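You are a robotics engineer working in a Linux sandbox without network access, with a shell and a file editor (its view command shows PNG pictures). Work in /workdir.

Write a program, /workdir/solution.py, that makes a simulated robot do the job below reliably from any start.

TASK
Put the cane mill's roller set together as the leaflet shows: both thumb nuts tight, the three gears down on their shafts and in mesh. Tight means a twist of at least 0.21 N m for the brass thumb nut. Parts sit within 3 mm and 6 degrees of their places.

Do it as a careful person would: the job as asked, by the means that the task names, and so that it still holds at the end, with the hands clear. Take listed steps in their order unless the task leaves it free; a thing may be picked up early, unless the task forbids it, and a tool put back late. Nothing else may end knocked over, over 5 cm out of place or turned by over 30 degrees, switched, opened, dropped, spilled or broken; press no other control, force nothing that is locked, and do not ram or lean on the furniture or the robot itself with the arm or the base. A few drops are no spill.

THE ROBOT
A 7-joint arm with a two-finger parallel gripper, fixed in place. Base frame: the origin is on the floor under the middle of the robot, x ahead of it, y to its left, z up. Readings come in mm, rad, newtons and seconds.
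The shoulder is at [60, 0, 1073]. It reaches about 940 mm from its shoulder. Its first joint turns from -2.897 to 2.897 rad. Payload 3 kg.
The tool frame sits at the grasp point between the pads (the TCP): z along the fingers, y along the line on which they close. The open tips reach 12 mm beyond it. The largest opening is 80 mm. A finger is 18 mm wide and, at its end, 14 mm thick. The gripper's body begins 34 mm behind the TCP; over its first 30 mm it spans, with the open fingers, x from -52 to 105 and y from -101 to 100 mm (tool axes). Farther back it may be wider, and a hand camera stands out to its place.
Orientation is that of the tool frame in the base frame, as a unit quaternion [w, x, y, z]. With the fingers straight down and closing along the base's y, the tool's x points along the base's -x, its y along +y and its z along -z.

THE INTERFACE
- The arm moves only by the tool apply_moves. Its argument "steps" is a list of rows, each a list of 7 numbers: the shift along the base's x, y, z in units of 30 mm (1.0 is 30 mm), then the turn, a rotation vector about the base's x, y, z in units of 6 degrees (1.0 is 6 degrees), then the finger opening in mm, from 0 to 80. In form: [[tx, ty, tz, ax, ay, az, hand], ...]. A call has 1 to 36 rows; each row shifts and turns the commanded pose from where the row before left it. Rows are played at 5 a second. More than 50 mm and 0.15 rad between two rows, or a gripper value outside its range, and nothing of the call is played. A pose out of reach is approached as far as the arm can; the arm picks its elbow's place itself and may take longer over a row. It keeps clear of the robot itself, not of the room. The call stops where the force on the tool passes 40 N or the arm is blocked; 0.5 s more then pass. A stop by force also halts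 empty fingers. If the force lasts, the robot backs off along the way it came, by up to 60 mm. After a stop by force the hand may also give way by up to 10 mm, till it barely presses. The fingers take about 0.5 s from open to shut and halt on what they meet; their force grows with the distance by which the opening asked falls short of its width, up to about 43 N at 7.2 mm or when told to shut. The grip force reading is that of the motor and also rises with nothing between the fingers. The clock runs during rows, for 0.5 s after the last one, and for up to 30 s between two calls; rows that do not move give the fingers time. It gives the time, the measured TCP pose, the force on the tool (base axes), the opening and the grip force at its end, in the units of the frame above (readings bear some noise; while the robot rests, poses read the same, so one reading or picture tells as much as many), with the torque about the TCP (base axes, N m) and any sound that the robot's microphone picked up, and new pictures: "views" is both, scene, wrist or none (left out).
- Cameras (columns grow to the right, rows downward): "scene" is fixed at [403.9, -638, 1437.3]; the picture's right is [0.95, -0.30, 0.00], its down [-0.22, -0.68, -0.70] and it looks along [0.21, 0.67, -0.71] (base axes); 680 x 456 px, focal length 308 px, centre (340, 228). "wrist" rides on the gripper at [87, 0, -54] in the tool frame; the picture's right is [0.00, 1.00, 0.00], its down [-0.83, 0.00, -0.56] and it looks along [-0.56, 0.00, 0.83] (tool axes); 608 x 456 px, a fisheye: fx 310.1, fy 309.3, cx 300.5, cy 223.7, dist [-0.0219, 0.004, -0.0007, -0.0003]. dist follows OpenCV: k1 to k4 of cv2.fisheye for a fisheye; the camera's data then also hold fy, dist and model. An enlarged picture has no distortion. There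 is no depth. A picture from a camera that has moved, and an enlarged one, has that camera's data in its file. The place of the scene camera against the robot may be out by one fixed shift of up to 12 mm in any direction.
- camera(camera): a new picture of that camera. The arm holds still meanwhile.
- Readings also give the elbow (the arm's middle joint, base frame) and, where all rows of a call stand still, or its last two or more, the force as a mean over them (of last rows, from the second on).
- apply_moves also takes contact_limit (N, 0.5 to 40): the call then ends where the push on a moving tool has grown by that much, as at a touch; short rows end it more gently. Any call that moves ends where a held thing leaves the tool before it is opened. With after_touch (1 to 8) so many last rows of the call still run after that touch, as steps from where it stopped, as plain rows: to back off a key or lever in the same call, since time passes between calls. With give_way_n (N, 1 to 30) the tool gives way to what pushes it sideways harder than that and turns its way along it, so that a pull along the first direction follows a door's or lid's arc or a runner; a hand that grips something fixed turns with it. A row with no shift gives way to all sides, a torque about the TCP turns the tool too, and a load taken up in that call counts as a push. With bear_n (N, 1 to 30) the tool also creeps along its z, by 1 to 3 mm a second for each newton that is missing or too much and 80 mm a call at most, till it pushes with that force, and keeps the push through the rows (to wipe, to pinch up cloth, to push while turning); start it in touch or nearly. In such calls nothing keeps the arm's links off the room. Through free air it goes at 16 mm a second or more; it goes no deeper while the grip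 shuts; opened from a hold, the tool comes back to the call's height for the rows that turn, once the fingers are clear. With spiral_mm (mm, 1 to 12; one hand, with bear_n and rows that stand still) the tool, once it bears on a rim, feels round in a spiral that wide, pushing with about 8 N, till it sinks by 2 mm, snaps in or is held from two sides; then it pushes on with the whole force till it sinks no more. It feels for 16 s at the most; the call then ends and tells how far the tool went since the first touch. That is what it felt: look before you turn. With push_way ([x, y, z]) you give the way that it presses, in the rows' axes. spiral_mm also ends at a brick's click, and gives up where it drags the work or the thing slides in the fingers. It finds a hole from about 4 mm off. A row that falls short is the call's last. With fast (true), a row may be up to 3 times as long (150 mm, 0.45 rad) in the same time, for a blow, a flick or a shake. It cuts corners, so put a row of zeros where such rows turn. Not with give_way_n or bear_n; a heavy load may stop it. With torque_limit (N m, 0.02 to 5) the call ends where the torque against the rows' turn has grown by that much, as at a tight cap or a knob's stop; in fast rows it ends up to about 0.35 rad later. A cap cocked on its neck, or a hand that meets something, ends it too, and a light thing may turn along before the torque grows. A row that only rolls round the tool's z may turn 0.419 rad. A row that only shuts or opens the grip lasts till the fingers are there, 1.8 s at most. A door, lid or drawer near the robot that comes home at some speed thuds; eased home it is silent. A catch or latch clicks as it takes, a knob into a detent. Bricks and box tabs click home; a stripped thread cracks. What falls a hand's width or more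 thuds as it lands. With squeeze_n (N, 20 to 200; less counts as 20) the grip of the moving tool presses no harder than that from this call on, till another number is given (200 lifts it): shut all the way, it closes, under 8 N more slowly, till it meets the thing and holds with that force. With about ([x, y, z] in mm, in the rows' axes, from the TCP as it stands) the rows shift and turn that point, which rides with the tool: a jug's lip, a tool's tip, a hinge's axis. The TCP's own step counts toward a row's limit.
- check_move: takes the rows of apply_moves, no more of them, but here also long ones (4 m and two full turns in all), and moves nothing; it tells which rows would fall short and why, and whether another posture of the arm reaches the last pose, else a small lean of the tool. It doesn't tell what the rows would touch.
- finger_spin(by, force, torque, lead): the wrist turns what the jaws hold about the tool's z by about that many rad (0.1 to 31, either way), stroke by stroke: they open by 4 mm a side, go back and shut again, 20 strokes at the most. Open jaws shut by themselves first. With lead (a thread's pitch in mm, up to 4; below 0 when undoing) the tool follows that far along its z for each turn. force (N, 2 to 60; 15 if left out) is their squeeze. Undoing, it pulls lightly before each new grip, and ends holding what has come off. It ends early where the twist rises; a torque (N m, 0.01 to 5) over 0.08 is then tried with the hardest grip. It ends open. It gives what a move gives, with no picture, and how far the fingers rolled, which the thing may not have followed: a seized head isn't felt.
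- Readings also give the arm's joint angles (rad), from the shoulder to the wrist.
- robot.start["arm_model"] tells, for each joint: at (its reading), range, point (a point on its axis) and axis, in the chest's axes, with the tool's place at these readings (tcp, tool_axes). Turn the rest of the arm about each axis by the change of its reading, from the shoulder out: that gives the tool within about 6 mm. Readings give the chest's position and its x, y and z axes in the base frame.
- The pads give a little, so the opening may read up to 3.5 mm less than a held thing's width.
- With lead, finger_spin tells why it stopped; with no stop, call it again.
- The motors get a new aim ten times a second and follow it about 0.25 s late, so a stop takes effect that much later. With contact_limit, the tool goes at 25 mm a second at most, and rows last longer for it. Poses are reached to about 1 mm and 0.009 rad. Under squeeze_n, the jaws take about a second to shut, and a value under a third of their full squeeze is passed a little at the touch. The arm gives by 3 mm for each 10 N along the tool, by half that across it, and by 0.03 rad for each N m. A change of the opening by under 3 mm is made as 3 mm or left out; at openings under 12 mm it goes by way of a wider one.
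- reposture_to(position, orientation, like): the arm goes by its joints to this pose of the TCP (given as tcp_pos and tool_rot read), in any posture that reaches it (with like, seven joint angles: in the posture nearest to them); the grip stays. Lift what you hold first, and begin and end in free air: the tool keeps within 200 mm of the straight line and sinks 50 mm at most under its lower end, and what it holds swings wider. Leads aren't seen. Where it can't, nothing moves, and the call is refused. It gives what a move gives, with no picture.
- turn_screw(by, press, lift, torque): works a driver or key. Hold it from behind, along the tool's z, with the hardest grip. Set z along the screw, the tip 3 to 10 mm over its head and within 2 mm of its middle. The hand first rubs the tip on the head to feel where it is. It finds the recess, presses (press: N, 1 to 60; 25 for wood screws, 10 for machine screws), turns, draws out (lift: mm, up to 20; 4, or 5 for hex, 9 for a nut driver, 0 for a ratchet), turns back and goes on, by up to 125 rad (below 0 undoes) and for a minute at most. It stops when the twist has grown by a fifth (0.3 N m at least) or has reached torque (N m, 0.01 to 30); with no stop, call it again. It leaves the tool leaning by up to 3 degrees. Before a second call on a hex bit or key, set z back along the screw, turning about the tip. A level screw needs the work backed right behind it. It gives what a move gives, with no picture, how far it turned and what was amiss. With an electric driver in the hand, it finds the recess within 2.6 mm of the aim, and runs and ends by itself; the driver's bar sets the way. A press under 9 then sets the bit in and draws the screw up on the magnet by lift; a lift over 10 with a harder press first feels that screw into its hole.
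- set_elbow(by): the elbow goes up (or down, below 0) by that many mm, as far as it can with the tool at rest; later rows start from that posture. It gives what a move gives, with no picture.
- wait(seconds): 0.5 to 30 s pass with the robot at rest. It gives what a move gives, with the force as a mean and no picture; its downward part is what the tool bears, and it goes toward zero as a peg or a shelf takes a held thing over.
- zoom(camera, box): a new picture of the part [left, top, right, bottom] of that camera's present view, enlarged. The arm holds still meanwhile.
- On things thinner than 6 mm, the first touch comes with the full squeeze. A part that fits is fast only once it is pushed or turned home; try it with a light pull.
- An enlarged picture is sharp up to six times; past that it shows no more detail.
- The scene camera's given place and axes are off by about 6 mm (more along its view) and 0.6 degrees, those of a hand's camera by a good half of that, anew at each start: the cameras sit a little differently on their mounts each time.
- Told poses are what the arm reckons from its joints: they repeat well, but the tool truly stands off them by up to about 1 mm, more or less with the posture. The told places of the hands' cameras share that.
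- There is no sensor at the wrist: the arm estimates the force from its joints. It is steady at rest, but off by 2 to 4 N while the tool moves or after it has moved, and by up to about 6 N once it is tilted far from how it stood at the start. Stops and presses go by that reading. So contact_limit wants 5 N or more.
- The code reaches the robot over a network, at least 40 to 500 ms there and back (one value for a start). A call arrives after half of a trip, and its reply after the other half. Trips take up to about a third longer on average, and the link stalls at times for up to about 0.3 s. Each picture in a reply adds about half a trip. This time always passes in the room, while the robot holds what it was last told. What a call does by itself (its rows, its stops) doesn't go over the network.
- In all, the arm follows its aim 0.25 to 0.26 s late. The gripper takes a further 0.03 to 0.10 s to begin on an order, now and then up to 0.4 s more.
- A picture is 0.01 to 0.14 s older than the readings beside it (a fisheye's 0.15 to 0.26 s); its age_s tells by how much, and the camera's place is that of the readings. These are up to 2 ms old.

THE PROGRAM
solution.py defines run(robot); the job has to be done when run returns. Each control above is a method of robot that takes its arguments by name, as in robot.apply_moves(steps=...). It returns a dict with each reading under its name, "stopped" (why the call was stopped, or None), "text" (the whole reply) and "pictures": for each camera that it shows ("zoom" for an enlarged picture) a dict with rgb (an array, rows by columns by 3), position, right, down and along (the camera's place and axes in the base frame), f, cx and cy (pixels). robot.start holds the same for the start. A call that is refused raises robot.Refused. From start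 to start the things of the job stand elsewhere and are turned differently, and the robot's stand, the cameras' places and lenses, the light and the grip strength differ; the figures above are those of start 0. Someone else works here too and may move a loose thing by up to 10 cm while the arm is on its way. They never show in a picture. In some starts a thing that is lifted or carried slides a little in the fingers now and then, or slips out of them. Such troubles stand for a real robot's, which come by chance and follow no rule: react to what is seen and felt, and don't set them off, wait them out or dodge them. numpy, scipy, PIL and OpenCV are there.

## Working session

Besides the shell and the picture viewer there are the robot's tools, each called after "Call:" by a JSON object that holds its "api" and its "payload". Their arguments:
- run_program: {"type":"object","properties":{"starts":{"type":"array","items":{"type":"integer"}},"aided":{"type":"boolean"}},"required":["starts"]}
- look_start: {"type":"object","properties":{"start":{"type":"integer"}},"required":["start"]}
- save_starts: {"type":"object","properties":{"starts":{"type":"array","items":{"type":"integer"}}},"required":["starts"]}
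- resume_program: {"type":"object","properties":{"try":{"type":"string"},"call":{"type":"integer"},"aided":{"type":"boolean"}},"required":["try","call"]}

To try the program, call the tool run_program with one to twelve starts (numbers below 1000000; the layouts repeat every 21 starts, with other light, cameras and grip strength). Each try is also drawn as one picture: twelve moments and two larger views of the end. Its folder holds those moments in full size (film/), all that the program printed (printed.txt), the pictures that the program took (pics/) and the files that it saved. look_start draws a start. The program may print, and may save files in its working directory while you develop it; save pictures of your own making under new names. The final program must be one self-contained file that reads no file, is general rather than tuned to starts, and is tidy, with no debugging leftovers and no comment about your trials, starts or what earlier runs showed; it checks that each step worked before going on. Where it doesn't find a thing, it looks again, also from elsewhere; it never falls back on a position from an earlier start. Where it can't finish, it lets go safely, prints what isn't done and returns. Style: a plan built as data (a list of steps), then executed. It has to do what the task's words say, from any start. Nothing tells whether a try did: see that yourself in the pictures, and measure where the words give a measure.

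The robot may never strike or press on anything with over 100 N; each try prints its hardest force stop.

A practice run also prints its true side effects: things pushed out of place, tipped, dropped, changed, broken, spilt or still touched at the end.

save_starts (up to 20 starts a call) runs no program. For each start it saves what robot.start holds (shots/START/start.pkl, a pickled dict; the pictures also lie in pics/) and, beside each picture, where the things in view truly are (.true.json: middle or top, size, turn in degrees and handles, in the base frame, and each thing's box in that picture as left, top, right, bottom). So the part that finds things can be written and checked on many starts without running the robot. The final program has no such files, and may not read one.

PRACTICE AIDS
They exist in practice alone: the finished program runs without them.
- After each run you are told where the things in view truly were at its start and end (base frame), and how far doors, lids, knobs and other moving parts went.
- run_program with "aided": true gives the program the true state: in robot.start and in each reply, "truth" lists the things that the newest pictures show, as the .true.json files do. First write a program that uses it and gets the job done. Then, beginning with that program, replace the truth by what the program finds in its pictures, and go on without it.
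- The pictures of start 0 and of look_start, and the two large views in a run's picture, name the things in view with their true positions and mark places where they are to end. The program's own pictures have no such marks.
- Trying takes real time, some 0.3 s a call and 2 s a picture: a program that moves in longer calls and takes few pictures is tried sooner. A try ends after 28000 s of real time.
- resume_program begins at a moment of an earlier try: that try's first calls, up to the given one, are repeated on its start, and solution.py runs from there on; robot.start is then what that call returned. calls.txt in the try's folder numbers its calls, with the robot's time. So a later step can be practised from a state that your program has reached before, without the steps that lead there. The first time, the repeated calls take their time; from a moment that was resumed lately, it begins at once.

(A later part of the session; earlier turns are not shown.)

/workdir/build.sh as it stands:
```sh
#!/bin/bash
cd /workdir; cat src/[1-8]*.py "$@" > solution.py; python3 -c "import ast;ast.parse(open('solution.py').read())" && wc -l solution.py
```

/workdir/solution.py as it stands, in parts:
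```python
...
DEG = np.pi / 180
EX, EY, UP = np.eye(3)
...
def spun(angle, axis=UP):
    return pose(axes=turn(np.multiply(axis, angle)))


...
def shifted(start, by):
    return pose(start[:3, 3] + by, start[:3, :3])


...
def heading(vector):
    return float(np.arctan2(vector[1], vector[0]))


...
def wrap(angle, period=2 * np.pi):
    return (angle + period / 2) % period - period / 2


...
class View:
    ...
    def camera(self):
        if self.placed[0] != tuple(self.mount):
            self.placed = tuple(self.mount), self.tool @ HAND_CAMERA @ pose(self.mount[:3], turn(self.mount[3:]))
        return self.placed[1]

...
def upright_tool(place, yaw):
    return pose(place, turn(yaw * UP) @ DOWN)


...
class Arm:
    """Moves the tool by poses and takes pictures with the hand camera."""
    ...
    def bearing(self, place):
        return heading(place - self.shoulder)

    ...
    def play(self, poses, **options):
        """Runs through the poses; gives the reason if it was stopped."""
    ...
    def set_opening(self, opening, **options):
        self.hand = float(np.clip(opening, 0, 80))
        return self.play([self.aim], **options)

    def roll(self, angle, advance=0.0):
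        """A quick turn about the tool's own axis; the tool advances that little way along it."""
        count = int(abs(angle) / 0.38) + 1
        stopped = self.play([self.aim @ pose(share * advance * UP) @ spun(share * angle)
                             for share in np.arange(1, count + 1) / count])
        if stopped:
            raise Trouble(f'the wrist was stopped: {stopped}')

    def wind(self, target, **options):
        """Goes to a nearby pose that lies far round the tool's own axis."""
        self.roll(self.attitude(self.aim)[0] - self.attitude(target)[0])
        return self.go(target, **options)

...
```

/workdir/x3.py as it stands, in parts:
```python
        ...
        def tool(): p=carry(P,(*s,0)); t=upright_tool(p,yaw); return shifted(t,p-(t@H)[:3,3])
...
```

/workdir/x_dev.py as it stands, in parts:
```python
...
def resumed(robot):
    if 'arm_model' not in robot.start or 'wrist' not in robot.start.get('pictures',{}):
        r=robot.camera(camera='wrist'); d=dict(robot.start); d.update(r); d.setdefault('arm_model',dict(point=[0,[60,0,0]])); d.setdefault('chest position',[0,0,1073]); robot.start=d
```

```bash
cd /workdir; cat src/80_fitter.py src/70_grips.py
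```

```text
# ---------------------------------------------------------------- fitting the parts

SEATED = 3.5
NUT_DROP, NUT_TWIST = 1.25 * STROKE / (2 * np.pi), 0.25
TAPS = [1.2 * level(angle * DEG) for angle in (0, 180, 90, 270, 45, 225)]
ATTEMPTS = 7


class Fitter:
    """Carries out the steps of the plan."""

    def __init__(self, robot):
        self.arm = Arm(robot)
        self.scene = Scene(self.arm)
        self.hand = Hand(self.scene)

    def carry_out(self, step):
        for _ in range(ATTEMPTS):
            try:
                return step.action(self, step)
            except Trouble as trouble:
                print(f'{step.name}: {trouble}')
                self.hand.recover()
        raise Trouble(f'{step.name} did not work out')

    def leave(self):
        """Sets down what is still in the fingers and takes the hand clear."""
        scene, arm = self.scene, self.arm
        if scene.held:
            self.hand.set_down()
        if scene.frame is not None:
            scene.travel(arm.station(arm.bearing(scene.frame[:3, 3]), 450, scene.level + 330), opening=80)

    # Finding the places

    def fitted_on(self, step, shapes):
        """The index of the fitted part of those kinds that is nearest to the step's seat."""
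        fitted = self.scene.fitted
        return min((k for k in range(len(fitted)) if fitted[k][0] in shapes), key=lambda k: apart(fitted[k][1], step.seat))

    def remeasure(self, index, middle, half):
        """Measures a fitted part again from a view of the spot at that height on it; gives its pose."""
        scene = self.scene
        shape, where = scene.fitted[index]
        view = self.arm.look(carry(scene.frame @ where, middle * UP), half)
        blockers = scene.assembly()[:index + 1] + scene.assembly()[index + 2:] + scene.in_hand(view.tool)
        match = locate(shape, scene.frame @ levelled(where), [view], 6, np.pi, blockers=blockers)
        if match.share > 0.55 and match.count > 20:
            scene.fitted[index] = shape, inverse(scene.frame) @ match.pose
        return scene.frame @ scene.fitted[index][1]

    def goals(self, step):
        """The poses in which a part would do on its seat."""
        seat = self.scene.frame @ step.seat
        if step.shape in GEARS:
            square = self.scene.frame @ self.scene.fitted[self.fitted_on(step, ROLLERS)][1]
            seat = flat(*square[:2, 3], seat[2, 3], heading(square[:3, 0]))
        if step.shape is NUT:
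            return [(0, pose(seat[:3, 3], (self.hand.wound(seat[:3, 3], WOUND_UP) @ self.scene.held.pose)[:3, :3]))]
        return [(0, seat @ turned) for turned in all_round(1 if step.shape is PLATE else 4 if step.shape in GEARS else 36)]

    def goal_for(self, step):
        """The goal and the opening to let go with; None if the part has to be taken in another grip."""
        hold = self.scene.held.pose
        askew = step.shape is NUT and (lean_of(hold) > 3 * DEG or np.linalg.norm(hold[:2, 3]) > 1.5)
        if self.hand.grip.lasting and not askew:
            return choose_goal(self.scene, self.goals(step), self.hand.grip.width)
        return None

    def fetch(self, step):
        """Takes a part and brings it within sight of its seat; gives its goal and the opening to let go with."""
        scene, hand = self.scene, self.hand
        for _ in range(4):
            if not scene.held:
                hand.take(step.shape, scene.frame @ step.seat)
            choice = self.goal_for(step)
            if choice:
                mark = carry(scene.frame, (*step.seat[:2, 3], ROLLER_FOOT + ROLLER_LENGTH))
                scene.follow_frame(hand.tool_for(choice[0]), mark if step.shape in (BUSH, *GEARS) else None)
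                if step.shape in (BUSH, *GEARS):
                    self.remeasure(self.fitted_on(step, ROLLERS), ROLLER_LENGTH - 7, 18)
                if step.shape is SMALL_GEAR:
                    self.remeasure(self.fitted_on(step, [LARGE_GEAR]), GEAR_THICK, 42)
                hand.measure()
                choice = self.goal_for(step)
            if choice:
                return choice
            hand.set_down()
        raise Trouble(f'no grip on the {step.shape.name} reaches its seat')

    # Feeling the way in

    def bring(self, goal, height):
        self.scene.travel(self.hand.tool_for(goal, height))
        self.line_up(goal, height)

    def line_up(self, goal, height):
        """Makes up for how the part has slid in the fingers on its way to a height over its goal."""
        for _ in range(2):
            if self.hand.measure() < 0.4:
                break
            self.arm.reach(self.hand.tool_for(goal, height))

    def feel_in(self, goal, depth, spiral=None):
        """Lowers the part to a height over its goal.  Where it catches, it taps round, then feels in a spiral."""
        arm, hand = self.arm, self.hand
        height = hand.lower(goal, depth - SEATED)
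        for count, aside in enumerate(TAPS):
            if height < depth + SEATED:
                return
            hand.lower(shifted(goal, aside), height + 2)
            if count % 3 == 0 and hand.measure() > 0.8:
                arm.go(hand.tool_for(shifted(goal, aside), hand.height_over(goal)), contact_limit=10)
            height = hand.lower(shifted(goal, aside), depth - SEATED, limit=6.5 + count)
        if height > depth + SEATED and spiral:
            hand.lower(goal, height + 1)
            arm.play([arm.aim] * 2, bear_n=spiral, spiral_mm=2.5, push_way=[0, 0, -1])
            height = hand.lower(goal, depth - SEATED)
        if height > depth + SEATED:
            raise Trouble(f'the {self.scene.held.shape.name} caught {height:.0f} mm over its seat')

    def seen_on_seat(self, step, goal):
        """Looks at a part that was let go on its seat; gives its pose."""
        scene, shape = self.scene, step.shape
        view = self.arm.look(carry(goal, shape.middle), shape.size + 12)
        blockers, play = scene.things(), 3 * DEG if shape in (*ROLLERS, PLATE) else 0.001
        starts = [goal @ pose(axes=turn(way)) for way in square_grid(play, 1.5 * DEG)]
        guess, _ = best_of(shape, [view], starts, np.outer(np.arange(-2, 36), UP), 1.5, blockers)
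        match = fit(shape, guess, [view], (0.2, 0.2, 3, play, play, 0.1), 2.5, blockers)
        if merit(shape, match, [view], blockers) < 0.42 or apart(match.pose, goal) > 4:
            scene.search(shape, goal[:3, 3])
            raise Trouble(f'the {shape.name} does not show on its seat')
        return match.pose

    def record(self, step, goal, where):
        scene = self.scene
        if (where - goal)[2, 3] > SEATED:
            scene.loose.append(Part(step.shape, where))
            raise Trouble(f'the {step.shape.name} is not down on its seat')
        scene.fitted.append((step.shape, inverse(scene.frame) @ flat(*goal[:3, 3], heading(where[:3, 0]))))

    def finish(self, step, goal, opening):
        self.hand.let_go(opening)
        self.record(step, goal, self.seen_on_seat(step, goal))

    # The actions

    def take_stock(self, step):
        scene = self.scene
        views = scene.find_frame()
        scene.find_corner(views)
        scene.find_leaflet(views)
        scene.calibrate()
        scene.find_corner(views)
        views += scene.survey(*SURVEYS[0][1])
        scene.find_leaflet(views)
        scene.take_stock(views, scene.frame[:3, 3], 680)
        scene.find_trays(views)

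    def stand_roller(self, step):
        goal, opening = self.fetch(step)
        self.bring(goal, ROLLER_LENGTH + 15)
        if self.hand.lower(goal, 17, limit=9, stride=5) > 21:
            raise Trouble('the roller met something on its way down')
        self.line_up(goal, 17)
        self.feel_in(goal, 0, spiral=10)
        self.finish(step, goal, opening)

    def lay_plate(self, step):
        goal, opening = self.fetch(step)
        self.bring(goal, 40)
        self.feel_in(goal, 0, spiral=8)
        self.finish(step, goal, opening)

    def press_bush(self, step):
        goal, opening = self.fetch(step)
        shaft = self.scene.frame @ self.scene.fitted[self.fitted_on(step, ROLLERS)][1]
        over_shaft = pose((*shaft[:2, 3], goal[2, 3]), goal[:3, :3])
        self.bring(over_shaft, 39)
        self.feel_in(over_shaft, 22)
        self.feel_in(over_shaft, 10, spiral=15)
        self.feel_in(goal, 1, spiral=20)
        self.hand.lower(goal, -9, limit=27)
        self.finish(step, goal, opening)

    def mesh_gear(self, step):
        scene, hand = self.scene, self.hand
        goal, opening = self.fetch(step)
        self.bring(goal, 25)
        if step.shape is SMALL_GEAR:
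            hand.lower(goal, 20)
            self.feel_in(goal, 13, spiral=8)
            driver = scene.fitted[self.fitted_on(step, [LARGE_GEAR])][1]
            yaw = heading(scene.frame[:3, 0]) - heading(driver[:3, 0]) * LARGE_GEAR.teeth / SMALL_GEAR.teeth
            if hand.height_over(goal) > 10.5:
                goal = goal @ spun(wrap(yaw - heading(goal[:3, 0]), 2 * np.pi / SMALL_GEAR.teeth))
                self.arm.go(hand.tool_for(goal, 13.5))
        self.feel_in(goal, 0, spiral=10)
        self.finish(step, goal, opening)

    def start_nut(self, step):
        """Sets a nut on its stud and gives it a first turn."""
        scene, arm, hand = self.scene, self.arm, self.hand
        goal, _ = self.fetch(step)
        self.bring(goal, 14)
        if not 2 < hand.lower(goal, -2) < 9:
            raise Trouble('the nut did not meet its stud')
        arm.go(shifted(arm.aim, -UP))
        height = hand.height_over(goal)
        scene.held = None
        scene.fitted.append((NUT, step.seat))
        hand.stroke(NUT_DROP)
        self.run_down(step, height - NUT_DROP, int(height / NUT_DROP))

    def run_down(self, step, height, strokes):
        """Turns a nut that stands that high on its stud, with the fingers open round it."""
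        arm, hand = self.arm, self.hand
        for _ in range(strokes):
            start = hand.wound(carry(self.scene.frame @ step.seat, max(height, 0) * UP), WOUND_UP)
            arm.roll(start, arm.attitude(arm.aim)[2] - WOUND_UP)
            hand.stroke(np.clip(height, 0, NUT_DROP))
            height -= NUT_DROP

    def screw_nut(self, step):
        """Runs a nut down till further strokes take it no lower and it bears the twist."""
        scene, arm, hand = self.scene, self.arm, self.hand
        if scene.fitted[-1][1] is not step.seat:
            self.start_nut(step)
        before, firm = np.inf, False
        for _ in range(6):
            seat = scene.frame @ step.seat
            scene.follow_frame(hand.wound(seat[:3, 3], 0), carry(seat, NUT_HEIGHT * UP))
            seat, nut = scene.frame @ step.seat, scene.fitted.pop()
            height = (self.seen_on_seat(step, seat) - seat)[2, 3]
            scene.fitted.append(nut)
            if firm and height < 2.5 and height > before - 0.7:
                return
            tool = hand.wound(carry(seat, max(height, 0) * UP), WOUND_UP)
            scene.travel(backed(tool, CLOSE_UP), NUT_OPENING)
            arm.go(tool, stride=8, contact_limit=10)
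            self.run_down(step, height, 2 if height < 1 and before < np.inf else int(height / NUT_DROP) + 2)
            arm.roll(arm.aim @ spun(-np.pi / 4), -np.pi / 4)
            before, firm = height, hand.resists(NUT_TWIST) or hand.resists(NUT_TWIST)
        raise Trouble('the nut does not come tight')


# ---------------------------------------------------------------- the plan

Step = namedtuple('Step', 'name action shape seat', defaults=(None, None))
GEAR_FOOT = ROLLER_FOOT + ROUND_TOP

PLAN = [
    Step('find the frame and the parts', Fitter.take_stock),
    Step('large roller', Fitter.stand_roller, LARGE_ROLLER, flat(*SHAFTS[0], ROLLER_FOOT)),
    Step('first small roller', Fitter.stand_roller, SMALL_ROLLER, flat(*SHAFTS[1], ROLLER_FOOT)),
    Step('second small roller', Fitter.stand_roller, SMALL_ROLLER, flat(*SHAFTS[2], ROLLER_FOOT)),
    Step('bearing plate', Fitter.lay_plate, PLATE, flat(0, 0, POST_TOP)),
    Step('first thumb nut', Fitter.screw_nut, NUT, flat(*POSTS[0], POST_TOP + PLATE_THICK)),
    Step('second thumb nut', Fitter.screw_nut, NUT, flat(*POSTS[1], POST_TOP + PLATE_THICK)),
    Step('bush of the large roller', Fitter.press_bush, BUSH, flat(*SHAFTS[0], POST_TOP)),
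    Step('bush of the first small roller', Fitter.press_bush, BUSH, flat(*SHAFTS[1], POST_TOP)),
    Step('bush of the second small roller', Fitter.press_bush, BUSH, flat(*SHAFTS[2], POST_TOP)),
    Step('large gear', Fitter.mesh_gear, LARGE_GEAR, flat(*SHAFTS[0], GEAR_FOOT)),
    Step('first small gear', Fitter.mesh_gear, SMALL_GEAR, flat(*SHAFTS[1], GEAR_FOOT)),
    Step('second small gear', Fitter.mesh_gear, SMALL_GEAR, flat(*SHAFTS[2], GEAR_FOOT)),
]


def run(robot):
    fitter, left = Fitter(robot), list(PLAN)
    try:
        while left:
            fitter.carry_out(left[0])
            left.pop(0)
    except (Trouble, robot.Refused) as trouble:
        print(f'Stopped: {trouble}')
    try:
        fitter.leave()
    except (Trouble, robot.Refused) as trouble:
        print(f'The hand could not be taken clear: {trouble}')
    print('Not done: ' + ', '.join(step.name for step in left) if left else 'The roller set is assembled.')


# ---------------------------------------------------------------- choosing grips

PAD_MIDDLE, PAD_HALF = 3.0, 9.0
MOST_LEAN, REGRIP_COST = 52 * DEG, 8.0
# The tool's pose in the part's axes, the part's width between the pads and across their whole face,
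# and whether the part can be fitted in that grip.
Grip = namedtuple('Grip', 'tool width girth lasting')
# Where a part is taken: the width there, and how near to its foot the fingers may come.
HANDLES = {LARGE_ROLLER: (14, 85), SMALL_ROLLER: (14, 85), PLATE: (10, 8), NUT: (30, 4), BUSH: (32, 7.8),
           LARGE_GEAR: (24, 13.5), SMALL_GEAR: (24, 13.5)}


def grip_at(place, yaw, *turns):
    return functools.reduce(np.matmul, turns, upright_tool(place, yaw)) @ pose((0, 0, -PAD_MIDDLE))


@functools.cache
def grips_of(shape, lying):
    width, floor = HANDLES[shape]
    at = (0, TAB_Y) if shape is PLATE else (0, 0)
    yaws = (0, np.pi) if shape is PLATE else np.arange(36) * 10 * DEG
    if not lying:
        return [Grip(grip_at((*at, floor + PAD_HALF * (np.cos(pitch) + abs(np.sin(pitch)))), yaw, spun(pitch, EY)),
                     width, width, True) for yaw in yaws for pitch in span(50 * DEG, 5 * DEG)]
    barrel = 2 * shape.radius
    places = [(floor + 11.5, 0, width)] + [(height, skew, barrel) for height in (50, 38, 26) for skew in span(0.35, 0.35)]
    return [Grip(grip_at((*at, height), yaw, spun(side * np.pi / 2, EY), spun(skew), spun(pitch, EY)), across,
                 across / np.cos(skew) + PAD_HALF * abs(np.tan(skew)), height > floor)
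            for height, skew, across in places for yaw in yaws for side in (-1, 1) for pitch in span(50 * DEG, 7 * DEG)]


def lean_of(tool):
    return np.pi - tilt(tool)


def awkwardness(arm, tool):
    """What speaks against a pose of the tool, as far as the arm goes."""
    stretch = arm.stretch(tool)
    if lean_of(tool) > MOST_LEAN or stretch > FULL_LENGTH:
        return np.inf
    twist = arm.attitude(tool)[2]
    if not TWIST_RANGE[0] <= twist <= TWIST_RANGE[1]:
        return np.inf
    return lean_of(tool) / (8 * DEG) + abs(twist - 20 * DEG) / (90 * DEG) + max(0, stretch - ARM_LENGTH + 6) ** 2 / 25


def crowding(scene, tool, opening):
    """What speaks against a pose of the hand, as far as its neighbours go."""
    gaps = scene.hand_gaps(tool, opening)
    return np.inf if gaps.min() < 0.7 else float((np.maximum(0, 6 - gaps) ** 2).sum() / 5)


def cheapest(scene, options):
    """Of (cost, tool, width, payload) options, the easiest as (cost, payload, opening); None if none will do."""
    best = (np.inf, None, None)
    costs = [cost + awkwardness(scene.arm, tool) for cost, tool, _, _ in options]
    for index in np.argsort(costs):
        if costs[index] >= best[0]:
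            break
        _, tool, width, payload = options[index]
        for spare, risk in ((14, 0), (7, 1.5)):
            total = costs[index] + risk + crowding(scene, tool, width + spare)
            if total < best[0]:
                best = (total, payload, width + spare)
    return best if best[1] is not None else None


def choose_grip(scene, parts, seat, shunned):
    """The easiest part to take as (part, grip, opening).  Grips near the shunned tool poses count as harder."""
    options = []
    for part in parts:
        for grip in grips_of(part.shape, part.lying):
            tool = part.pose @ grip.tool
            if tool[2, 2] < -np.cos(MOST_LEAN):
                cost = 3 * sum(apart(tool, other) < 25 and abs(tool[:3, 1] @ other[:3, 1]) > 0.85 for other in shunned)
                if not grip.lasting:
                    cost += REGRIP_COST + abs(grip.tool[2, 3] - 50) / 8 + (grip.girth - grip.width) / 2
                if part.shape is PLATE:
                    cost += min(awkwardness(scene.arm, seat @ grip.tool), REGRIP_COST)
                options.append((cost, tool, grip.girth, (part, grip)))
    best = cheapest(scene, options)
    if best is None:
        raise Trouble(f'there is no way to take the {parts[0].shape.name}')
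    return (*best[1], best[2])


def choose_goal(scene, goals, width):
    """Of (cost, pose) goals for the part in hand, the easiest as (pose, opening); None if none will do."""
    back = inverse(scene.held.pose)
    best = cheapest(scene, [(cost, shifted(goal @ back, 2 * UP), width, goal) for cost, goal in goals])
    return best and best[1:]


def clear_spots(scene, size):
    """The best spots within easy reach for a thing of that size, as (cost, place)."""
    arm, spots = scene.arm, scene.spots(scene.frame[:3, 3], 560, 20, ())
    if scene.corner is not None:
        spots = spots[(carry(inverse(scene.corner), spots)[:, :2] > 70).all(1)]
    spots = spots[np.abs(np.linalg.norm((spots - arm.shoulder)[:, :2], axis=1) - 560) < 140]
    rooms = np.full(len(spots), 45.0 + size)
    for shape, where in scene.things() + scene.trays:
        rooms = np.minimum(rooms, shape.gap(carry(inverse(where), spots + 10 * UP)))
    costs = (45 + size - rooms) / 4 + np.linalg.norm((spots - arm.tool[:3, 3])[:, :2], axis=1) / 100
    return [(costs[index], np.r_[spots[index, :2], scene.support(spots[index])]) for index in np.argsort(costs)[:6]]


def bench_goals(scene, lying):
    """Ways to set the part in hand down, as (cost, pose) goals."""
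    held, rests = scene.held, [(0, np.eye(4))]
    if lying:
        upward = heading(-held.pose[2, :3])
        rests = [(abs(slope) / (3 * DEG), spun(np.pi / 2 + slope, EY) @ spun(np.pi - upward) @ pose(-held.shape.middle))
                 for slope in span(20 * DEG, 5 * DEG)]
    goals = []
    for (cost, place), (extra, rest) in itertools.product(clear_spots(scene, held.shape.size), rests):
        for turned in all_round(12, rest):
            goal = shifted(turned, place - carry(rest, held.shape.cloud)[:, 2].min() * UP)
            if scene.gaps(carry(shifted(goal, 7 * UP), held.shape.cloud)).min() > 5:
                goals.append((cost + extra, goal))
    return goals
```

```bash
cd /workdir
cat x_dev.py | head -60; cat > x9.py <<'E'
def go(robot):
    resumed(robot); arm=Arm(robot); arm.hand=0; out=open('trace.txt','w')
    def say(*a,**k): print(*a,file=out,flush=True,**k)
    def nut():
        r=robot.camera(camera='wrist'); T=r['truth']; t=min([t for t in T if 'nut' in t['name']],key=lambda t:np.linalg.norm(np.subtract(t['centre'],arm.tool[:3,3])))
        return t
    def y(): return int(nut()['yaw'])
    t=nut(); say(t); xy=np.array([583.6,-16.5])
    def home(tw,z=870.2):
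        arm.wind(upright_tool((*xy,z),arm.bearing(arm.tool[:3,3])+tw*DEG))
    def stroke(n,z=870.2,adv=0):
        home(180,z); arm.set_opening(0,squeeze_n=n); arm.roll(265*DEG,adv); m=arm.reply['moment'][2]; arm.set_opening(40); return '%d'%(y())
    arm.go(shifted(arm.aim,-UP)); arm.roll(265*DEG,.92); arm.set_opening(40)
    last=y()
    for k in range(10):
        t=nut(); r=stroke(20,t['foot_top_z'][0]+16,.5); say(r,t['centre'],end=' ')
        if abs(wrap(y()-last,360))<25: break
        last=y()
    def undo(to):
        a=y(); home(60); arm.set_opening(0,squeeze_n=200); arm.roll(-(to-a+3)*DEG); say('\nundone',y(),end=' ')
    for lim in (.15,.2,.25,.3,.35,.4,.15,.2,.25,.3,.35,.4,.2,.25,.3):
        undo(22); t0=heading(arm.tool[:3,0])
        st=arm.play([arm.aim@spun(j*1.5*DEG) for j in range(1,37)],torque_limit=lim)
        say('lim',lim,'stop' if st else 'none','tool %.1f'%(wrap(heading(arm.tool[:3,0])-t0)/DEG),'M %.2f'%arm.reply['moment'][2],'yaw',y(),'F',arm.reply['finger_force'],end=' ')
        arm.set_opening(40)
    for rep in range(2):
        undo(22)
        for k in range(25):
            arm.play([arm.aim@spun(2*DEG)]); say('%.2f'%arm.reply['moment'][2],end=' ')
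            if k%4==0: say('[%d]'%y(),end=' ')
        arm.set_opening(40)
    for n in (22,26,32,40):
        undo(22); arm.set_opening(40); say(n,[stroke(n) for _ in range(8 if n==22 else 3)],nut()['centre'])
E
./build.sh x_dev.py x9.py; tail -5 solution.py
```

```text
# ---- dev only
import pickle
np.set_printoptions(precision=2, suppress=True, linewidth=170)
LOG = []
_run = run
_zoom = Arm.zoom
def _logged_zoom(self, box):
    v = _zoom(self, box)
    v.index = len(LOG)
    LOG.append(dict(jpg=cv2.imencode('.jpg', v.rgb, [1, 97])[1], f=v.focal, c=v.centre + .5, tool=v.tool, opening=self.opening, mount=self.mount.copy(), fits=[], clock=self.reply['clock']))
    return v
Arm.zoom = _logged_zoom
_fit = fit
def fit(shape, start, views, *a, **k):
    m = _fit(shape, start, views, *a, **k)
    for v in views:
        if hasattr(v, 'index'): LOG[v.index]['fits'].append((shape.name, m.pose, m.share, start))
    return m
def show(w): return '[%.2f %.2f %.2f] yaw %.1f tilt %.1f' % (*w[:3, 3], heading(w[:3, 0]) / DEG, tilt(w) / DEG)
def dump(): pickle.dump(LOG, open('log.pkl', 'wb'))
def run(robot):
    try: go(robot)
    finally: dump()
def resumed(robot):
    if 'arm_model' not in robot.start or 'wrist' not in robot.start.get('pictures',{}):
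        r=robot.camera(camera='wrist'); d=dict(robot.start); d.update(r); d.setdefault('arm_model',dict(point=[0,[60,0,0]])); d.setdefault('chest position',[0,0,1073]); robot.start=d
1868 solution.py
            arm.play([arm.aim@spun(2*DEG)]); say('%.2f'%arm.reply['moment'][2],end=' ')
            if k%4==0: say('[%d]'%y(),end=' ')
        arm.set_opening(40)
    for n in (22,26,32,40):
        undo(22); arm.set_opening(40); say(n,[stroke(n) for _ in range(8 if n==22 else 3)],nut()['centre'])
```

Call:
{"api": "resume_program", "payload": {"try": "023_start22", "call": 280, "aided": true}}

```text
start 22: the program crashed; ended at 1079 s after 386 calls; force stops 0; side effects: cm nut1 is still touched; picture: runs/033_start22/film.png
truly, at the start (base frame, mm): cane mill frame middle [664.0, -57.0, 800.0], turned -27.0 degrees; large mill roller middle [701.0, 64.0, 767.0], turned -159.0 degrees; brass bush middle [636.0, -266.0, 751.0], turned 2.0 degrees; large gear middle [567.0, -354.0, 755.0], turned -88.0 degrees; small mill roller middle [699.0, 389.0, 803.0], turned 89.0 degrees; brass bush middle [639.0, -351.0, 751.0], turned 2.0 degrees; small gear middle [564.0, -266.0, 755.0], turned -71.0 degrees; small mill roller middle [717.0, 150.0, 803.0], turned -173.0 degrees; brass bush middle [642.0, -436.0, 751.0], turned 2.0 degrees; small gear middle [570.0, -442.0, 755.0], turned -54.0 degrees; bearing plate middle [747.0, -442.0, 770.0], turned -141.0 degrees; brass thumb nut middle [589.0, 360.0, 753.0], turned -174.0 degrees; brass thumb nut middle [696.0, 263.0, 753.0], turned -131.0 degrees
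truly, at the end (base frame, mm): cane mill frame middle [678.0, -55.0, 800.0], turned -33.0 degrees; large mill roller middle [688.0, -39.0, 822.0], turned 18.0 degrees; brass bush middle [636.0, -266.0, 751.0], turned 2.0 degrees; large gear middle [567.0, -354.0, 755.0], turned -88.0 degrees; small mill roller middle [699.0, -88.0, 822.0], turned 28.0 degrees; brass bush middle [639.0, -351.0, 751.0], turned 2.0 degrees; small gear middle [564.0, -266.0, 755.0], turned -71.0 degrees; small mill roller middle [638.0, -50.0, 822.0], turned 156.0 degrees; brass bush middle [642.0, -436.0, 751.0], turned 2.0 degrees; small gear middle [570.0, -442.0, 755.0], turned -54.0 degrees; bearing plate middle [677.0, -57.0, 863.0], turned -33.0 degrees; brass thumb nut middle [752.0, -104.0, 863.0], turned -73.0 degrees; brass thumb nut middle [601.0, -7.0, 863.0], turned -29.0 degrees; roller tray middle [667.0, 260.0, 748.0], turned -87.0 degrees; gear tray middle [669.0, -351.0, 748.0], turned -88.0 degrees; leaflet middle [958.0, -23.0, 873.0], turned -86.0 degrees
Traceback (most recent call last):
  File "solution.py", line 1831, in run
    try: go(robot)
         ~~^^^^^^^
  File "solution.py", line 1868, in go
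    undo(22); arm.set_opening(40); say(n,[stroke(n) for _ in range(8 if n==22 else 3)],nut()['centre'])
                                          ~~~~~~^^^
  File "solution.py", line 1847, in stroke
    home(180,z); arm.set_opening(0,squeeze_n=n); arm.roll(265*DEG,adv); m=arm.reply['moment'][2]; arm.set_opening(40); return '%d'%(y())
                                                 ~~~~~~~~^^^^^^^^^^^^^
  File "solution.py", line 894, in roll
    raise Trouble(f'the wrist was stopped: {stopped}')
<run_path>.Trouble: the wrist was stopped: stopped in row 10: the held thing left the tool; the commanded pose is now the measured one
```

```bash
cd /workdir; cat runs/033_start22/trace.txt
```

```text
{'name': 'brass thumb nut', 'centre': [583.0, -17.0, 869.0], 'size': [30.0, 30.0, 18.0], 'yaw': 15.0, 'tilt': 0, 'foot_top_z': [860.0, 878.0]}
-162 [583.0, -17.0, 868.0] -72 [583.0, -17.0, 867.0] 18 [583.0, -17.0, 866.0] 108 [583.0, -17.0, 865.0] -162 [583.0, -17.0, 864.0] -11 [583.0, -17.0, 863.0] -13 [583.0, -17.0, 863.0] 
undone 22 lim 0.15 stop tool -19.6 M -0.02 yaw 2 F 40.2 
undone 26 lim 0.2 stop tool -20.0 M -0.04 yaw 6 F 40.3 
undone 25 lim 0.25 stop tool -36.0 M 0.00 yaw -4 F 40.0 
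undone 25 lim 0.3 stop tool -28.2 M 0.09 yaw -3 F 40.1 
undone 25 lim 0.35 stop tool -3.9 M 0.15 yaw 21 F 40.3 
undone 24 lim 0.4 stop tool -32.7 M 0.09 yaw -8 F 39.9 
undone 17 lim 0.15 stop tool -18.1 M -0.03 yaw -1 F 39.9 
undone 25 lim 0.2 stop tool -19.2 M 0.00 yaw 6 F 40.0 
undone 26 lim 0.25 stop tool -2.8 M 0.08 yaw 23 F 40.3 
undone 25 lim 0.3 stop tool -30.8 M -0.07 yaw -6 F 39.8 
undone 23 lim 0.35 stop tool -20.0 M -0.09 yaw 3 F 39.7 
undone 25 lim 0.4 stop tool -46.1 M -0.24 yaw -10 F 39.9 
undone 20 lim 0.2 stop tool -5.5 M 0.04 yaw 14 F 40.0 
undone 25 lim 0.25 stop tool -28.1 M 0.09 yaw -3 F 39.8 
undone 26 lim 0.3 stop tool -31.6 M 0.18 yaw -5 F 40.0 
undone 25 0.05 [23] 0.05 -0.03 0.08 -0.02 [15] -0.02 -0.03 0.03 0.17 [6] -0.04 0.01 -0.01 0.31 [-2] 0.15 0.17 0.30 0.26 [-9] 0.35 0.30 0.28 0.22 [-9] 0.28 0.09 -0.03 0.02 [-9] 
undone 18 0.03 [16] 0.14 0.06 -0.02 -0.04 [8] 0.16 0.04 0.13 0.21 [0] 0.17 0.35 0.28 0.17 [-7] 0.35 0.57 0.39 0.58 [-14] 0.71 0.58 0.38 0.51 [-16] 0.17 0.24 0.11 0.31 [-16] 
undone 24 22 ['-16', '-16', '-17', '-18', '-18', '-20', '-20', '-20'] [581.0, -15.0, 863.0]

undone 20 26 ['-16', '-18', '-19'] [581.0, -15.0, 863.0]

undone 25 
```

```bash
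cd /workdir
cat src/30_vision.py src/40_find.py
```

```text
# ---------------------------------------------------------------- pictures and edge matching

HAND_CAMERA = pose((87, 0, -54), np.array([[0, 1, 0], [-0.8269, 0, -0.5623], [-0.5623, 0, 0.8269]]).T)


class View:
    """An enlarged picture of the hand camera.  `mount` holds how that sits off its told place."""

    def __init__(self, picture, mount, tool, opening):
        self.rgb = np.ascontiguousarray(picture['rgb'])
        self.height, self.width = self.rgb.shape[:2]
        self.focal, self.centre = float(picture['f']), np.array([picture['cx'], picture['cy']]) - 0.5
        self.mount, self.tool, self.fingers = mount, tool, finger_shape(round(opening, 1))
        self.hand = [(self.fingers, tool), (PALM, tool)]
        self.fields, self.extents, self.smooth, self.placed = {}, {}, None, (None, None)

    @property
    def camera(self):
        if self.placed[0] != tuple(self.mount):
            self.placed = tuple(self.mount), self.tool @ HAND_CAMERA @ pose(self.mount[:3], turn(self.mount[3:]))
        return self.placed[1]

    @property
    def eye(self):
        return self.camera[:3, 3]

    def project(self, points):
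        local = (points - self.eye) @ self.camera[:3, :3]
        return local[..., :2] / np.maximum(local[..., 2:], 1e-3) * self.focal + self.centre

    def spread(self, points, shifts):
        """Columns and rows of all points under all shifts."""
        lens = np.array([[self.focal, 0, 0], [0, self.focal, 0], [*self.centre, 1]])
        fixed, moved = ((part @ self.camera[:3, :3] @ lens).T.astype(np.float32) for part in (points - self.eye, shifts))
        column, row, depth = (fixed[k] + moved[k, :, None] for k in range(3))
        depth = np.maximum(depth, 1)
        return column / depth, row / depth

    def scale(self, point):
        """Pixels to the millimetre at a point."""
        return self.focal / max(np.linalg.norm(point - self.eye), 1.0)

    def shows(self, points, blockers=(), border=4):
        """Which points lie in the picture, clear of the hand and of the (shape, pose) blockers."""
        pixels = self.project(points)
        shown = (pixels > border).all(1) & (pixels < (self.width - border, self.height - border)).all(1)
        low, high = pixels.min(0, initial=1e9), pixels.max(0, initial=-1e9)
        for shape, where in [*blockers, *self.hand]:
            near, far = self.extent(shape, where)
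            if (low < far).all() and (high > near).all():
                back = inverse(where)
                shown &= ~shape.hides(carry(back, points), carry(back, self.eye), 1.0)
        return shown

    def extent(self, shape, where):
        """The corners of the part of the picture that a thing covers."""
        key = shape, where.tobytes()
        if key not in self.extents:
            pixels = self.project(carry(where, shape.cloud))
            self.extents[key] = pixels.min(0) - 25, pixels.max(0) + 25
        return self.extents[key]

    def tones(self):
        if self.smooth is None:
            self.smooth = cv2.GaussianBlur(np.sqrt(self.rgb.astype(np.float32) / 255), (0, 0), 0.9)
        return self.smooth

    def paint(self, colour):
        """A map of where the picture is green, brass, red or dark."""
        if colour not in self.fields:
            tones = np.log(cv2.GaussianBlur(self.tones(), (0, 0), 1.0) + 0.02)
            red, green, blue = cv2.split(tones)
            mask = {'green': (green - red > 0.05) & (green - blue > 0.10),
                    'brass': (green - blue > 0.22) & (red - green > -0.03),
                    'red': (red - green > 0.33) & (green - blue < 0.1),
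                    'dark': green < np.percentile(green[::8, ::8], 85) - 0.12}[colour]
            self.fields[colour] = mask.astype(np.float32)
        return self.fields[colour]

    def field(self, blur):
        """Direction of the edges as (cos, sin) of twice their normal's angle, faded where they are faint."""
        blur = float(np.clip(2 ** (round(2 * np.log2(max(blur, 0.1))) / 2), 0.7, 11.3))
        if blur not in self.fields:
            tones = cv2.GaussianBlur(self.tones(), (0, 0), 0.4 * blur)
            across, down = (cv2.Sobel(tones, cv2.CV_32F, *way) / 8 for way in ((1, 0), (0, 1)))
            tensor = np.dstack([(across * across).sum(2), (down * down).sum(2), (across * down).sum(2)])
            xx, yy, xy = cv2.split(cv2.GaussianBlur(tensor, (0, 0), 0.7 * blur))
            total = xx + yy + cv2.GaussianBlur(xx + yy, (0, 0), 4 * blur) * 0.25 + (0.008 / np.sqrt(blur)) ** 2
            self.fields[blur] = np.dstack([(xx - yy) / total, 2 * xy / total])
        return self.fields[blur]

    def grain(self):
        """Like `field`, for the finest lines however faint."""
        if 'grain' not in self.fields:
            grey = self.tones().mean(2)
            grey = grey - cv2.GaussianBlur(grey, (0, 0), 2.5)
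            across, down = (cv2.Sobel(grey, cv2.CV_32F, *way) / 8 for way in ((1, 0), (0, 1)))
            xx, yy, xy = cv2.split(cv2.GaussianBlur(np.dstack([across ** 2, down ** 2, across * down]), (0, 0), 2))
            self.fields['grain'] = cv2.GaussianBlur(np.dstack([xx - yy, 2 * xy]) / (xx + yy + 1e-6)[..., None], (0, 0), 2)
        return self.fields['grain']

    def normals(self, points, tangents):
        pixels = self.project(points)
        along = unit(self.project(points + 0.1 * tangents) - pixels)
        return pixels, np.stack([-along[..., 1], along[..., 0]], -1)

    def edge_offsets(self, pixels, normals, reach):
        """How far along each normal the best edge of that direction lies, and whether there is one."""
        steps = span(reach + 1.5, 0.5)
        line = pixels[:, None] + normals[:, None] * steps[None, :, None]
        aside = normals[:, None, ::-1] * (1, -1)
        left, right = (sample(self.tones(), line + side * aside) for side in (-1, 1))
        profile = (left + right) / 2
        rise = np.linalg.norm(profile[:, 2:] - profile[:, :-2], axis=2)
        skew = np.linalg.norm(right - left, axis=2)[:, 1:-1] / 2
        steps = steps[1:-1]
        peak = (rise[:, 1:-1] >= rise[:, :-2]) & (rise[:, 1:-1] > rise[:, 2:]) & (rise > 1.8 * skew)[:, 1:-1]
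        merit = np.sqrt(rise[:, 1:-1]) * np.exp(-0.5 * (steps[1:-1] / reach) ** 2) * peak
        row, best = np.arange(len(pixels)), merit.argmax(1) + 1
        before, top, after = (rise[row, best + k] for k in (-1, 0, 1))
        exact = steps[best] + 0.25 * (before - after) / np.minimum(before - 2 * top + after, -1e-6)
        return exact, peak[row, best - 1] & (top > 0.007)


def sample(image, pixels):
    pixels = np.clip(pixels, -1e4, 1e4).astype(np.float32)
    return cv2.remap(image, pixels[..., 0], pixels[..., 1], cv2.INTER_LINEAR)


def painted(views, points, colour, shifts=np.zeros((1, 3)), blockers=()):
    """Under each shift, the share of the points in view that have the colour."""
    hits, count = np.zeros(len(shifts)), 0
    for view in views:
        shown = points[view.shows(points, blockers)]
        if len(shown):
            hits += cv2.remap(view.paint(colour), *view.spread(shown, shifts), cv2.INTER_LINEAR).sum(1)
            count += len(shown)
    return hits / max(count, 1)


def agreement(shape, views, start, shifts, step, blockers, of_grain=False):
    """Under each shift, how well the directions of the shape's edges agree with the pictures."""
    total, count = np.zeros(len(shifts)), 0
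    for view in views:
        points, tangents = (part[::1 + (step > 3)] for part in shape.edges(start, view.eye))
        shown = view.shows(points, blockers)
        if shown.sum() >= 8:
            _, normals = view.normals(points[shown], tangents[shown])
            field = view.grain() if of_grain else view.field(0.6 * step * view.scale(start[:3, 3]))
            found = cv2.remap(field, *view.spread(points[shown], shifts), cv2.INTER_LINEAR)
            total += found[..., 0] @ (normals[:, 0] ** 2 - normals[:, 1] ** 2)
            total += found[..., 1] @ (2 * normals[:, 0] * normals[:, 1])
            count += shown.sum() + 0.2 * (~shown).sum()
    return total / max(count, 1)


def scan(shape, views, starts, shifts, step, blockers=()):
    """Scores of all start poses (rows) under all shifts (columns)."""
    scores = np.zeros((len(starts), len(shifts)))
    for row, start in enumerate(starts):
        scores[row] = agreement(shape, views, start, shifts, step, blockers)
        if shape.grain and step > 2:
            scores[row] = 0.7 * scores[row] + 0.3 * agreement(shape.grain, views, start, shifts, step, blockers, True)
        for colour, points in shape.patches if step > 3 else ():
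            scores[row] -= 0.5 * (1 - painted(views, carry(start, points), colour, shifts, blockers))
    return scores


def best_of(shape, views, starts, shifts, step, blockers=()):
    scores = scan(shape, views, starts, shifts, step, blockers)
    row, column = np.unravel_index(scores.argmax(), scores.shape)
    return shifted(starts[row], shifts[column]), scores[row, column]


Match = namedtuple('Match', 'pose share count')
FREE = (20, 20, 20, 0.5, 0.5, 0.5)
ANY_LEVEL = (20, 20, 20, 0.002, 0.002, 0.5)
UPRIGHT = (20, 20, 3, 0.002, 0.002, 0.5)
ON_LEVEL = (20, 20, 1.0, 0.002, 0.002, 0.5)
RESTING = (20, 20, 0.1, 0.0005, 0.0005, 0.5)


def edge_equations(shape, where, view, reach, blockers):
    """For each edge point in view: its place, the direction in which it is measured, and its miss in mm."""
    points, tangents = shape.edges(where, view.eye)
    shown = view.shows(points, blockers)
    points, tangents = points[shown], tangents[shown]
    if len(points) < 4:
        return None
    pixels, normals = view.normals(points, tangents)
    offsets, found = view.edge_offsets(pixels, normals, max(1.5, reach * view.scale(where[:3, 3])))
    slope = np.stack([((view.project(points + 0.1 * axis) - pixels) * normals).sum(1) for axis in np.eye(3)], 1) * 10
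    size = np.linalg.norm(slope, axis=1)
    return points, slope / size[:, None], np.where(found, offsets / size, 1e3), 1 / np.median(size)


def fit(shape, start, views, freedom=ON_LEVEL, reach=2.0, blockers=(), axes=np.eye(3), of_fingers=()):
    """Moves a pose till the shape's edges lie on those of the pictures.

    `freedom` tells how far it may be off along and about `axes`.  Given views of
    the fingers, the camera's mount is adjusted as well.
    """
    where, moved = start.copy(), np.zeros(6)
    mount = of_fingers[0].mount if of_fingers else None
    stiffness = 1 / np.r_[freedom, (5, 5, 5, 0.007, 0.007, 0.007) if mount is not None else (1e-6,) * 6] ** 2
    share, count = 0.0, 0
    for window in [*np.geomspace(max(reach, 0.6), 0.6, 6), 0.6, 0.5]:
        normal, pull, hits, count = np.diag(stiffness), np.zeros(12), 0, 0
        pull[:6] -= stiffness[:6] * moved
        if mount is not None:
            pull[6:] -= stiffness[6:] * mount
        for view in [*views, *of_fingers]:
            own = view in of_fingers
            equations = edge_equations(*((view.fingers, view.tool) if own else (shape, where)), view, window, blockers)
            if equations is None:
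                continue
            points, slope, miss, pixel = equations
            camera = view.camera
            rows = np.hstack([slope @ axes, np.cross(points - where[:3, 3], slope) @ axes,
                              -slope @ camera[:3, :3], -np.cross(points - camera[:3, 3], slope) @ camera[:3, :3]])
            if own:
                rows[:, :6] = 0
            blur = max(0.5 * window, 0.7 * pixel)
            weight = (miss < 999) / (1 + (miss / blur) ** 2) ** 2 / (0.25 if own else max(0.5, 1.5 * pixel)) ** 2
            normal += rows.T @ (rows * weight[:, None])
            pull += rows.T @ (weight * miss)
            hits += (np.abs(miss) < max(0.45, pixel)).sum()
            count += len(miss)
        change = np.linalg.solve(normal, pull)
        moved += change[:6]
        where = pose(where[:3, 3] + axes @ change[:3], turn(axes @ change[3:6]) @ where[:3, :3])
        if mount is not None:
            mount += change[6:]
        share = hits / max(count, 1)
    return Match(where, share, count)


def turns_of(shape, where, half, step):
    """The pose turned about its own axis, unless the shape is round."""
    if shape.period is None:
        return [where]
    return [where @ spun(angle) for angle in span(min(half, shape.period / 2), step)]


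def rocks_of(shape, where, half, step):
    """The pose tipped to all sides about the shape's middle."""
    return [where @ pose(shape.middle) @ pose(axes=turn(way)) @ pose(-shape.middle) for way in square_grid(half, step)]


def locate(shape, guess, views, within=6.0, yaw=0.1, freedom=ON_LEVEL, blockers=(), heights=(0,), rock=0.0):
    """Searches round a guess and fits the best candidate."""
    size = np.linalg.norm(shape.points[:, :2], axis=1).max()
    step = max(1.0, within / (4 if rock else 12))
    while True:
        heights = span(within, step) if rock else heights
        shifts = np.vstack([square_grid(within, step) + height * UP for height in heights])
        turning = min(1.3 * step / size, 6 * DEG)
        if rock:
            guess, _ = best_of(shape, views, rocks_of(shape, guess, rock, rock / 2), shifts, step, blockers)
        guess, _ = best_of(shape, views, turns_of(shape, guess, yaw, turning), shifts, step, blockers)
        if step == 1.0:
            return fit(shape, guess, views, freedom, 1.5, blockers)
        within, step, heights, rock = 2 * step, max(1.0, step / 2.5), (0,), rock / 2.5
        yaw = yaw if size < 40 else 2 * turning


# ---------------------------------------------------------------- finding things on the table

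def spots_with(colour, views, spots, height):
    """The spots that have the colour at that height in at least half of the views which show them."""
    hits, count = np.zeros(len(spots)), np.zeros(len(spots))
    points = spots + height * UP
    for view in views:
        shown = np.flatnonzero(view.shows(points))
        column, row = view.project(points[shown]).astype(int).T
        hits[shown] += view.paint(colour)[row, column]
        count[shown] += 1
    return spots[(hits > 0) & (2 * hits >= count)]


def views_of(views, point, count=3):
    """The views that show a point best."""
    column = point + np.outer((0, 40), UP)
    for border in (70, 30, 4):
        chosen = [view for view in views if view.shows(column, border=border).all()]
        if len(chosen) >= min(2, count):
            break
    return sorted(chosen, key=lambda view: -view.scale(point))[:count]


def hunt(shape, rests, views, spots, step, count, blockers=(), eyes=3):
    """The likeliest poses of a shape that lies in one of the `rests` on one of the spots."""
    scores, choices = np.full(len(spots), -1.0), np.zeros(len(spots), int)
    _, tiles = np.unique(np.floor(spots[:, :2] / (24 * step)), axis=0, return_inverse=True)
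    for tile in np.unique(tiles):
        inside = np.flatnonzero(tiles.ravel() == tile)
        middle = spots[inside].mean(0)
        seen = views_of(views, middle, eyes)
        if seen:
            table = scan(shape, seen, [shifted(rest, middle) for rest in rests], spots[inside] - middle, step, blockers)
            scores[inside], choices[inside] = table.max(0), table.argmax(0)
    found = []
    while len(found) < count and scores.size and scores.max() > 0:
        best = scores.argmax()
        found.append((shifted(rests[choices[best]], spots[best]), scores[best]))
        scores[np.linalg.norm(spots - spots[best], axis=1) < max(20, 4 * step)] = -1
    return found


def all_round(count, start=np.eye(4), period=2 * np.pi):
    return [spun(angle) @ start for angle in np.arange(count) * period / count]


def spots_near(middle, reach, step):
    grid = square_grid(reach, step)
    return grid[np.linalg.norm(grid, axis=1) <= reach] + middle


def frame_in(views, spots):
    guesses = hunt(FRAME, all_round(72), views, spots_with('green', views, spots, BASE_TOP), 5, 3)
    matches = [locate(FRAME, guess @ turned, views_of(views, guess[:3, 3], 1), 25, 0.1, ANY_LEVEL, heights=(-12, 0, 12))
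               for guess, _ in guesses for turned in (np.eye(4), spun(np.pi))]
    return max((match for match in matches if match.share > 0.62 and match.count > 150),
               key=lambda match: match.share, default=None)


def fit_mount(frame, views, of_fingers):
    """Adjusts the camera's mount till the views agree on the frame and on the fingertips."""
    mount, points = views[0].mount, FRAME.points[::9]
    marks = [view.project(carry(locate(FRAME, frame, [view], 20, 0.05, ANY_LEVEL).pose, points)) for view in views]

    def misses(values):
        mount[:] = values[4:]
        placed = carry(flat(*values[:4]), points)
        return np.concatenate([(view.project(placed) - mark).ravel() / view.scale(values[:3])
                               for view, mark in zip(views, marks)] + [mount / (4, 4, 4, 0.006, 0.006, 0.006)])

    values = least_squares(misses, np.r_[frame[:3, 3], heading(frame[:3, 0]), mount], loss='soft_l1').x
    depths = span(7, 0.5)
    scores = sum(scan(view.fingers, [view], [view.tool], np.outer(depths, view.tool[:3, 2]), 0.8) for view in of_fingers)
    depth = depths[scores.argmax()]
    mount[:] = values[4:] - np.r_[depth * HAND_CAMERA[2, :3], 0, 0, 0]
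    frame = shifted(flat(*values[:4]), depth * UP)
    for reach in (2.5, 1):
        match = fit(FRAME, frame, views, ANY_LEVEL, reach, of_fingers=of_fingers)
        frame = match.pose
    return match


Rest = namedtuple('Rest', 'poses step colour freedom rock about_face', defaults=(UPRIGHT, 0, None))


def rests_of(shape):
    """The ways in which a part may rest on the table or in a tray."""
    if shape is PLATE:
        return [Rest(all_round(60, pose((0, 0, 12))), 8, 'green', (20, 20, 8, 0.08, 0.08, 0.5), 8 * DEG, spun(np.pi))]
    if shape in GEARS:
        return [Rest(all_round(4, pose((0, 0, 3)), 2 * np.pi / shape.teeth), 2.5, 'dark')]
    if shape in ROLLERS:
        lying = [pose((0, 0, shape.radius + 6)) @ spun(lean * DEG, EY) @ pose(-shape.middle) for lean in (88, 103)]
        end_for_end = pose((0, 0, JOURNAL + BARREL_TOP)) @ spun(np.pi, EY)
        return [Rest([pose((0, 0, 2))], 3.5, None),
                Rest(all_round(30, lying[0]) + all_round(30, lying[1]), 4, None, FREE, 12 * DEG, end_for_end)]
    return [Rest([pose((0, 0, 3))], 2, 'brass')]


def merit(shape, match, views, blockers):
    """How well a fitted pose explains the pictures, from 0 to 1."""
    if match.count < 0.3 * len(shape.points):
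        return 0.0
    steps = (1, 2.5) if shape.grain else (1,)
    scores = [scan(shape, views, [match.pose], np.zeros((1, 3)), step, blockers)[0, 0] for step in steps]
    return float(match.share + np.mean(scores)) / 2


def sightings(shape, rest, views, spots, count, blockers):
    """The fitted poses of a shape's likeliest places, each with its merit."""
    if rest.colour:
        spots = spots_with(rest.colour, views, spots, carry(rest.poses[0], shape.middle)[2])
    found = []
    for guess, _ in hunt(shape, rest.poses, views, spots, rest.step, count, blockers, 1 if rest.freedom is FREE else 3):
        seen = views_of(views, carry(guess, shape.middle))
        for start in [guess] + ([guess @ rest.about_face] if rest.rock else []):
            match = locate(shape, start, seen, rest.step * (3.5 if rest.rock else 2), 0.1 if shape is PLATE else np.pi,
                           rest.freedom, blockers, rock=rest.rock)
            found.append((merit(shape, match, seen, blockers), shape, match.pose))
    return found


def overlap(one, other):
    """Whether two (shape, pose) things would fill the same space."""
    return any((shape.gap(carry(inverse(where) @ there, inside.cloud)) < 1).mean() > 0.15
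               for (shape, where), (inside, there) in ((one, other), (other, one)))
```

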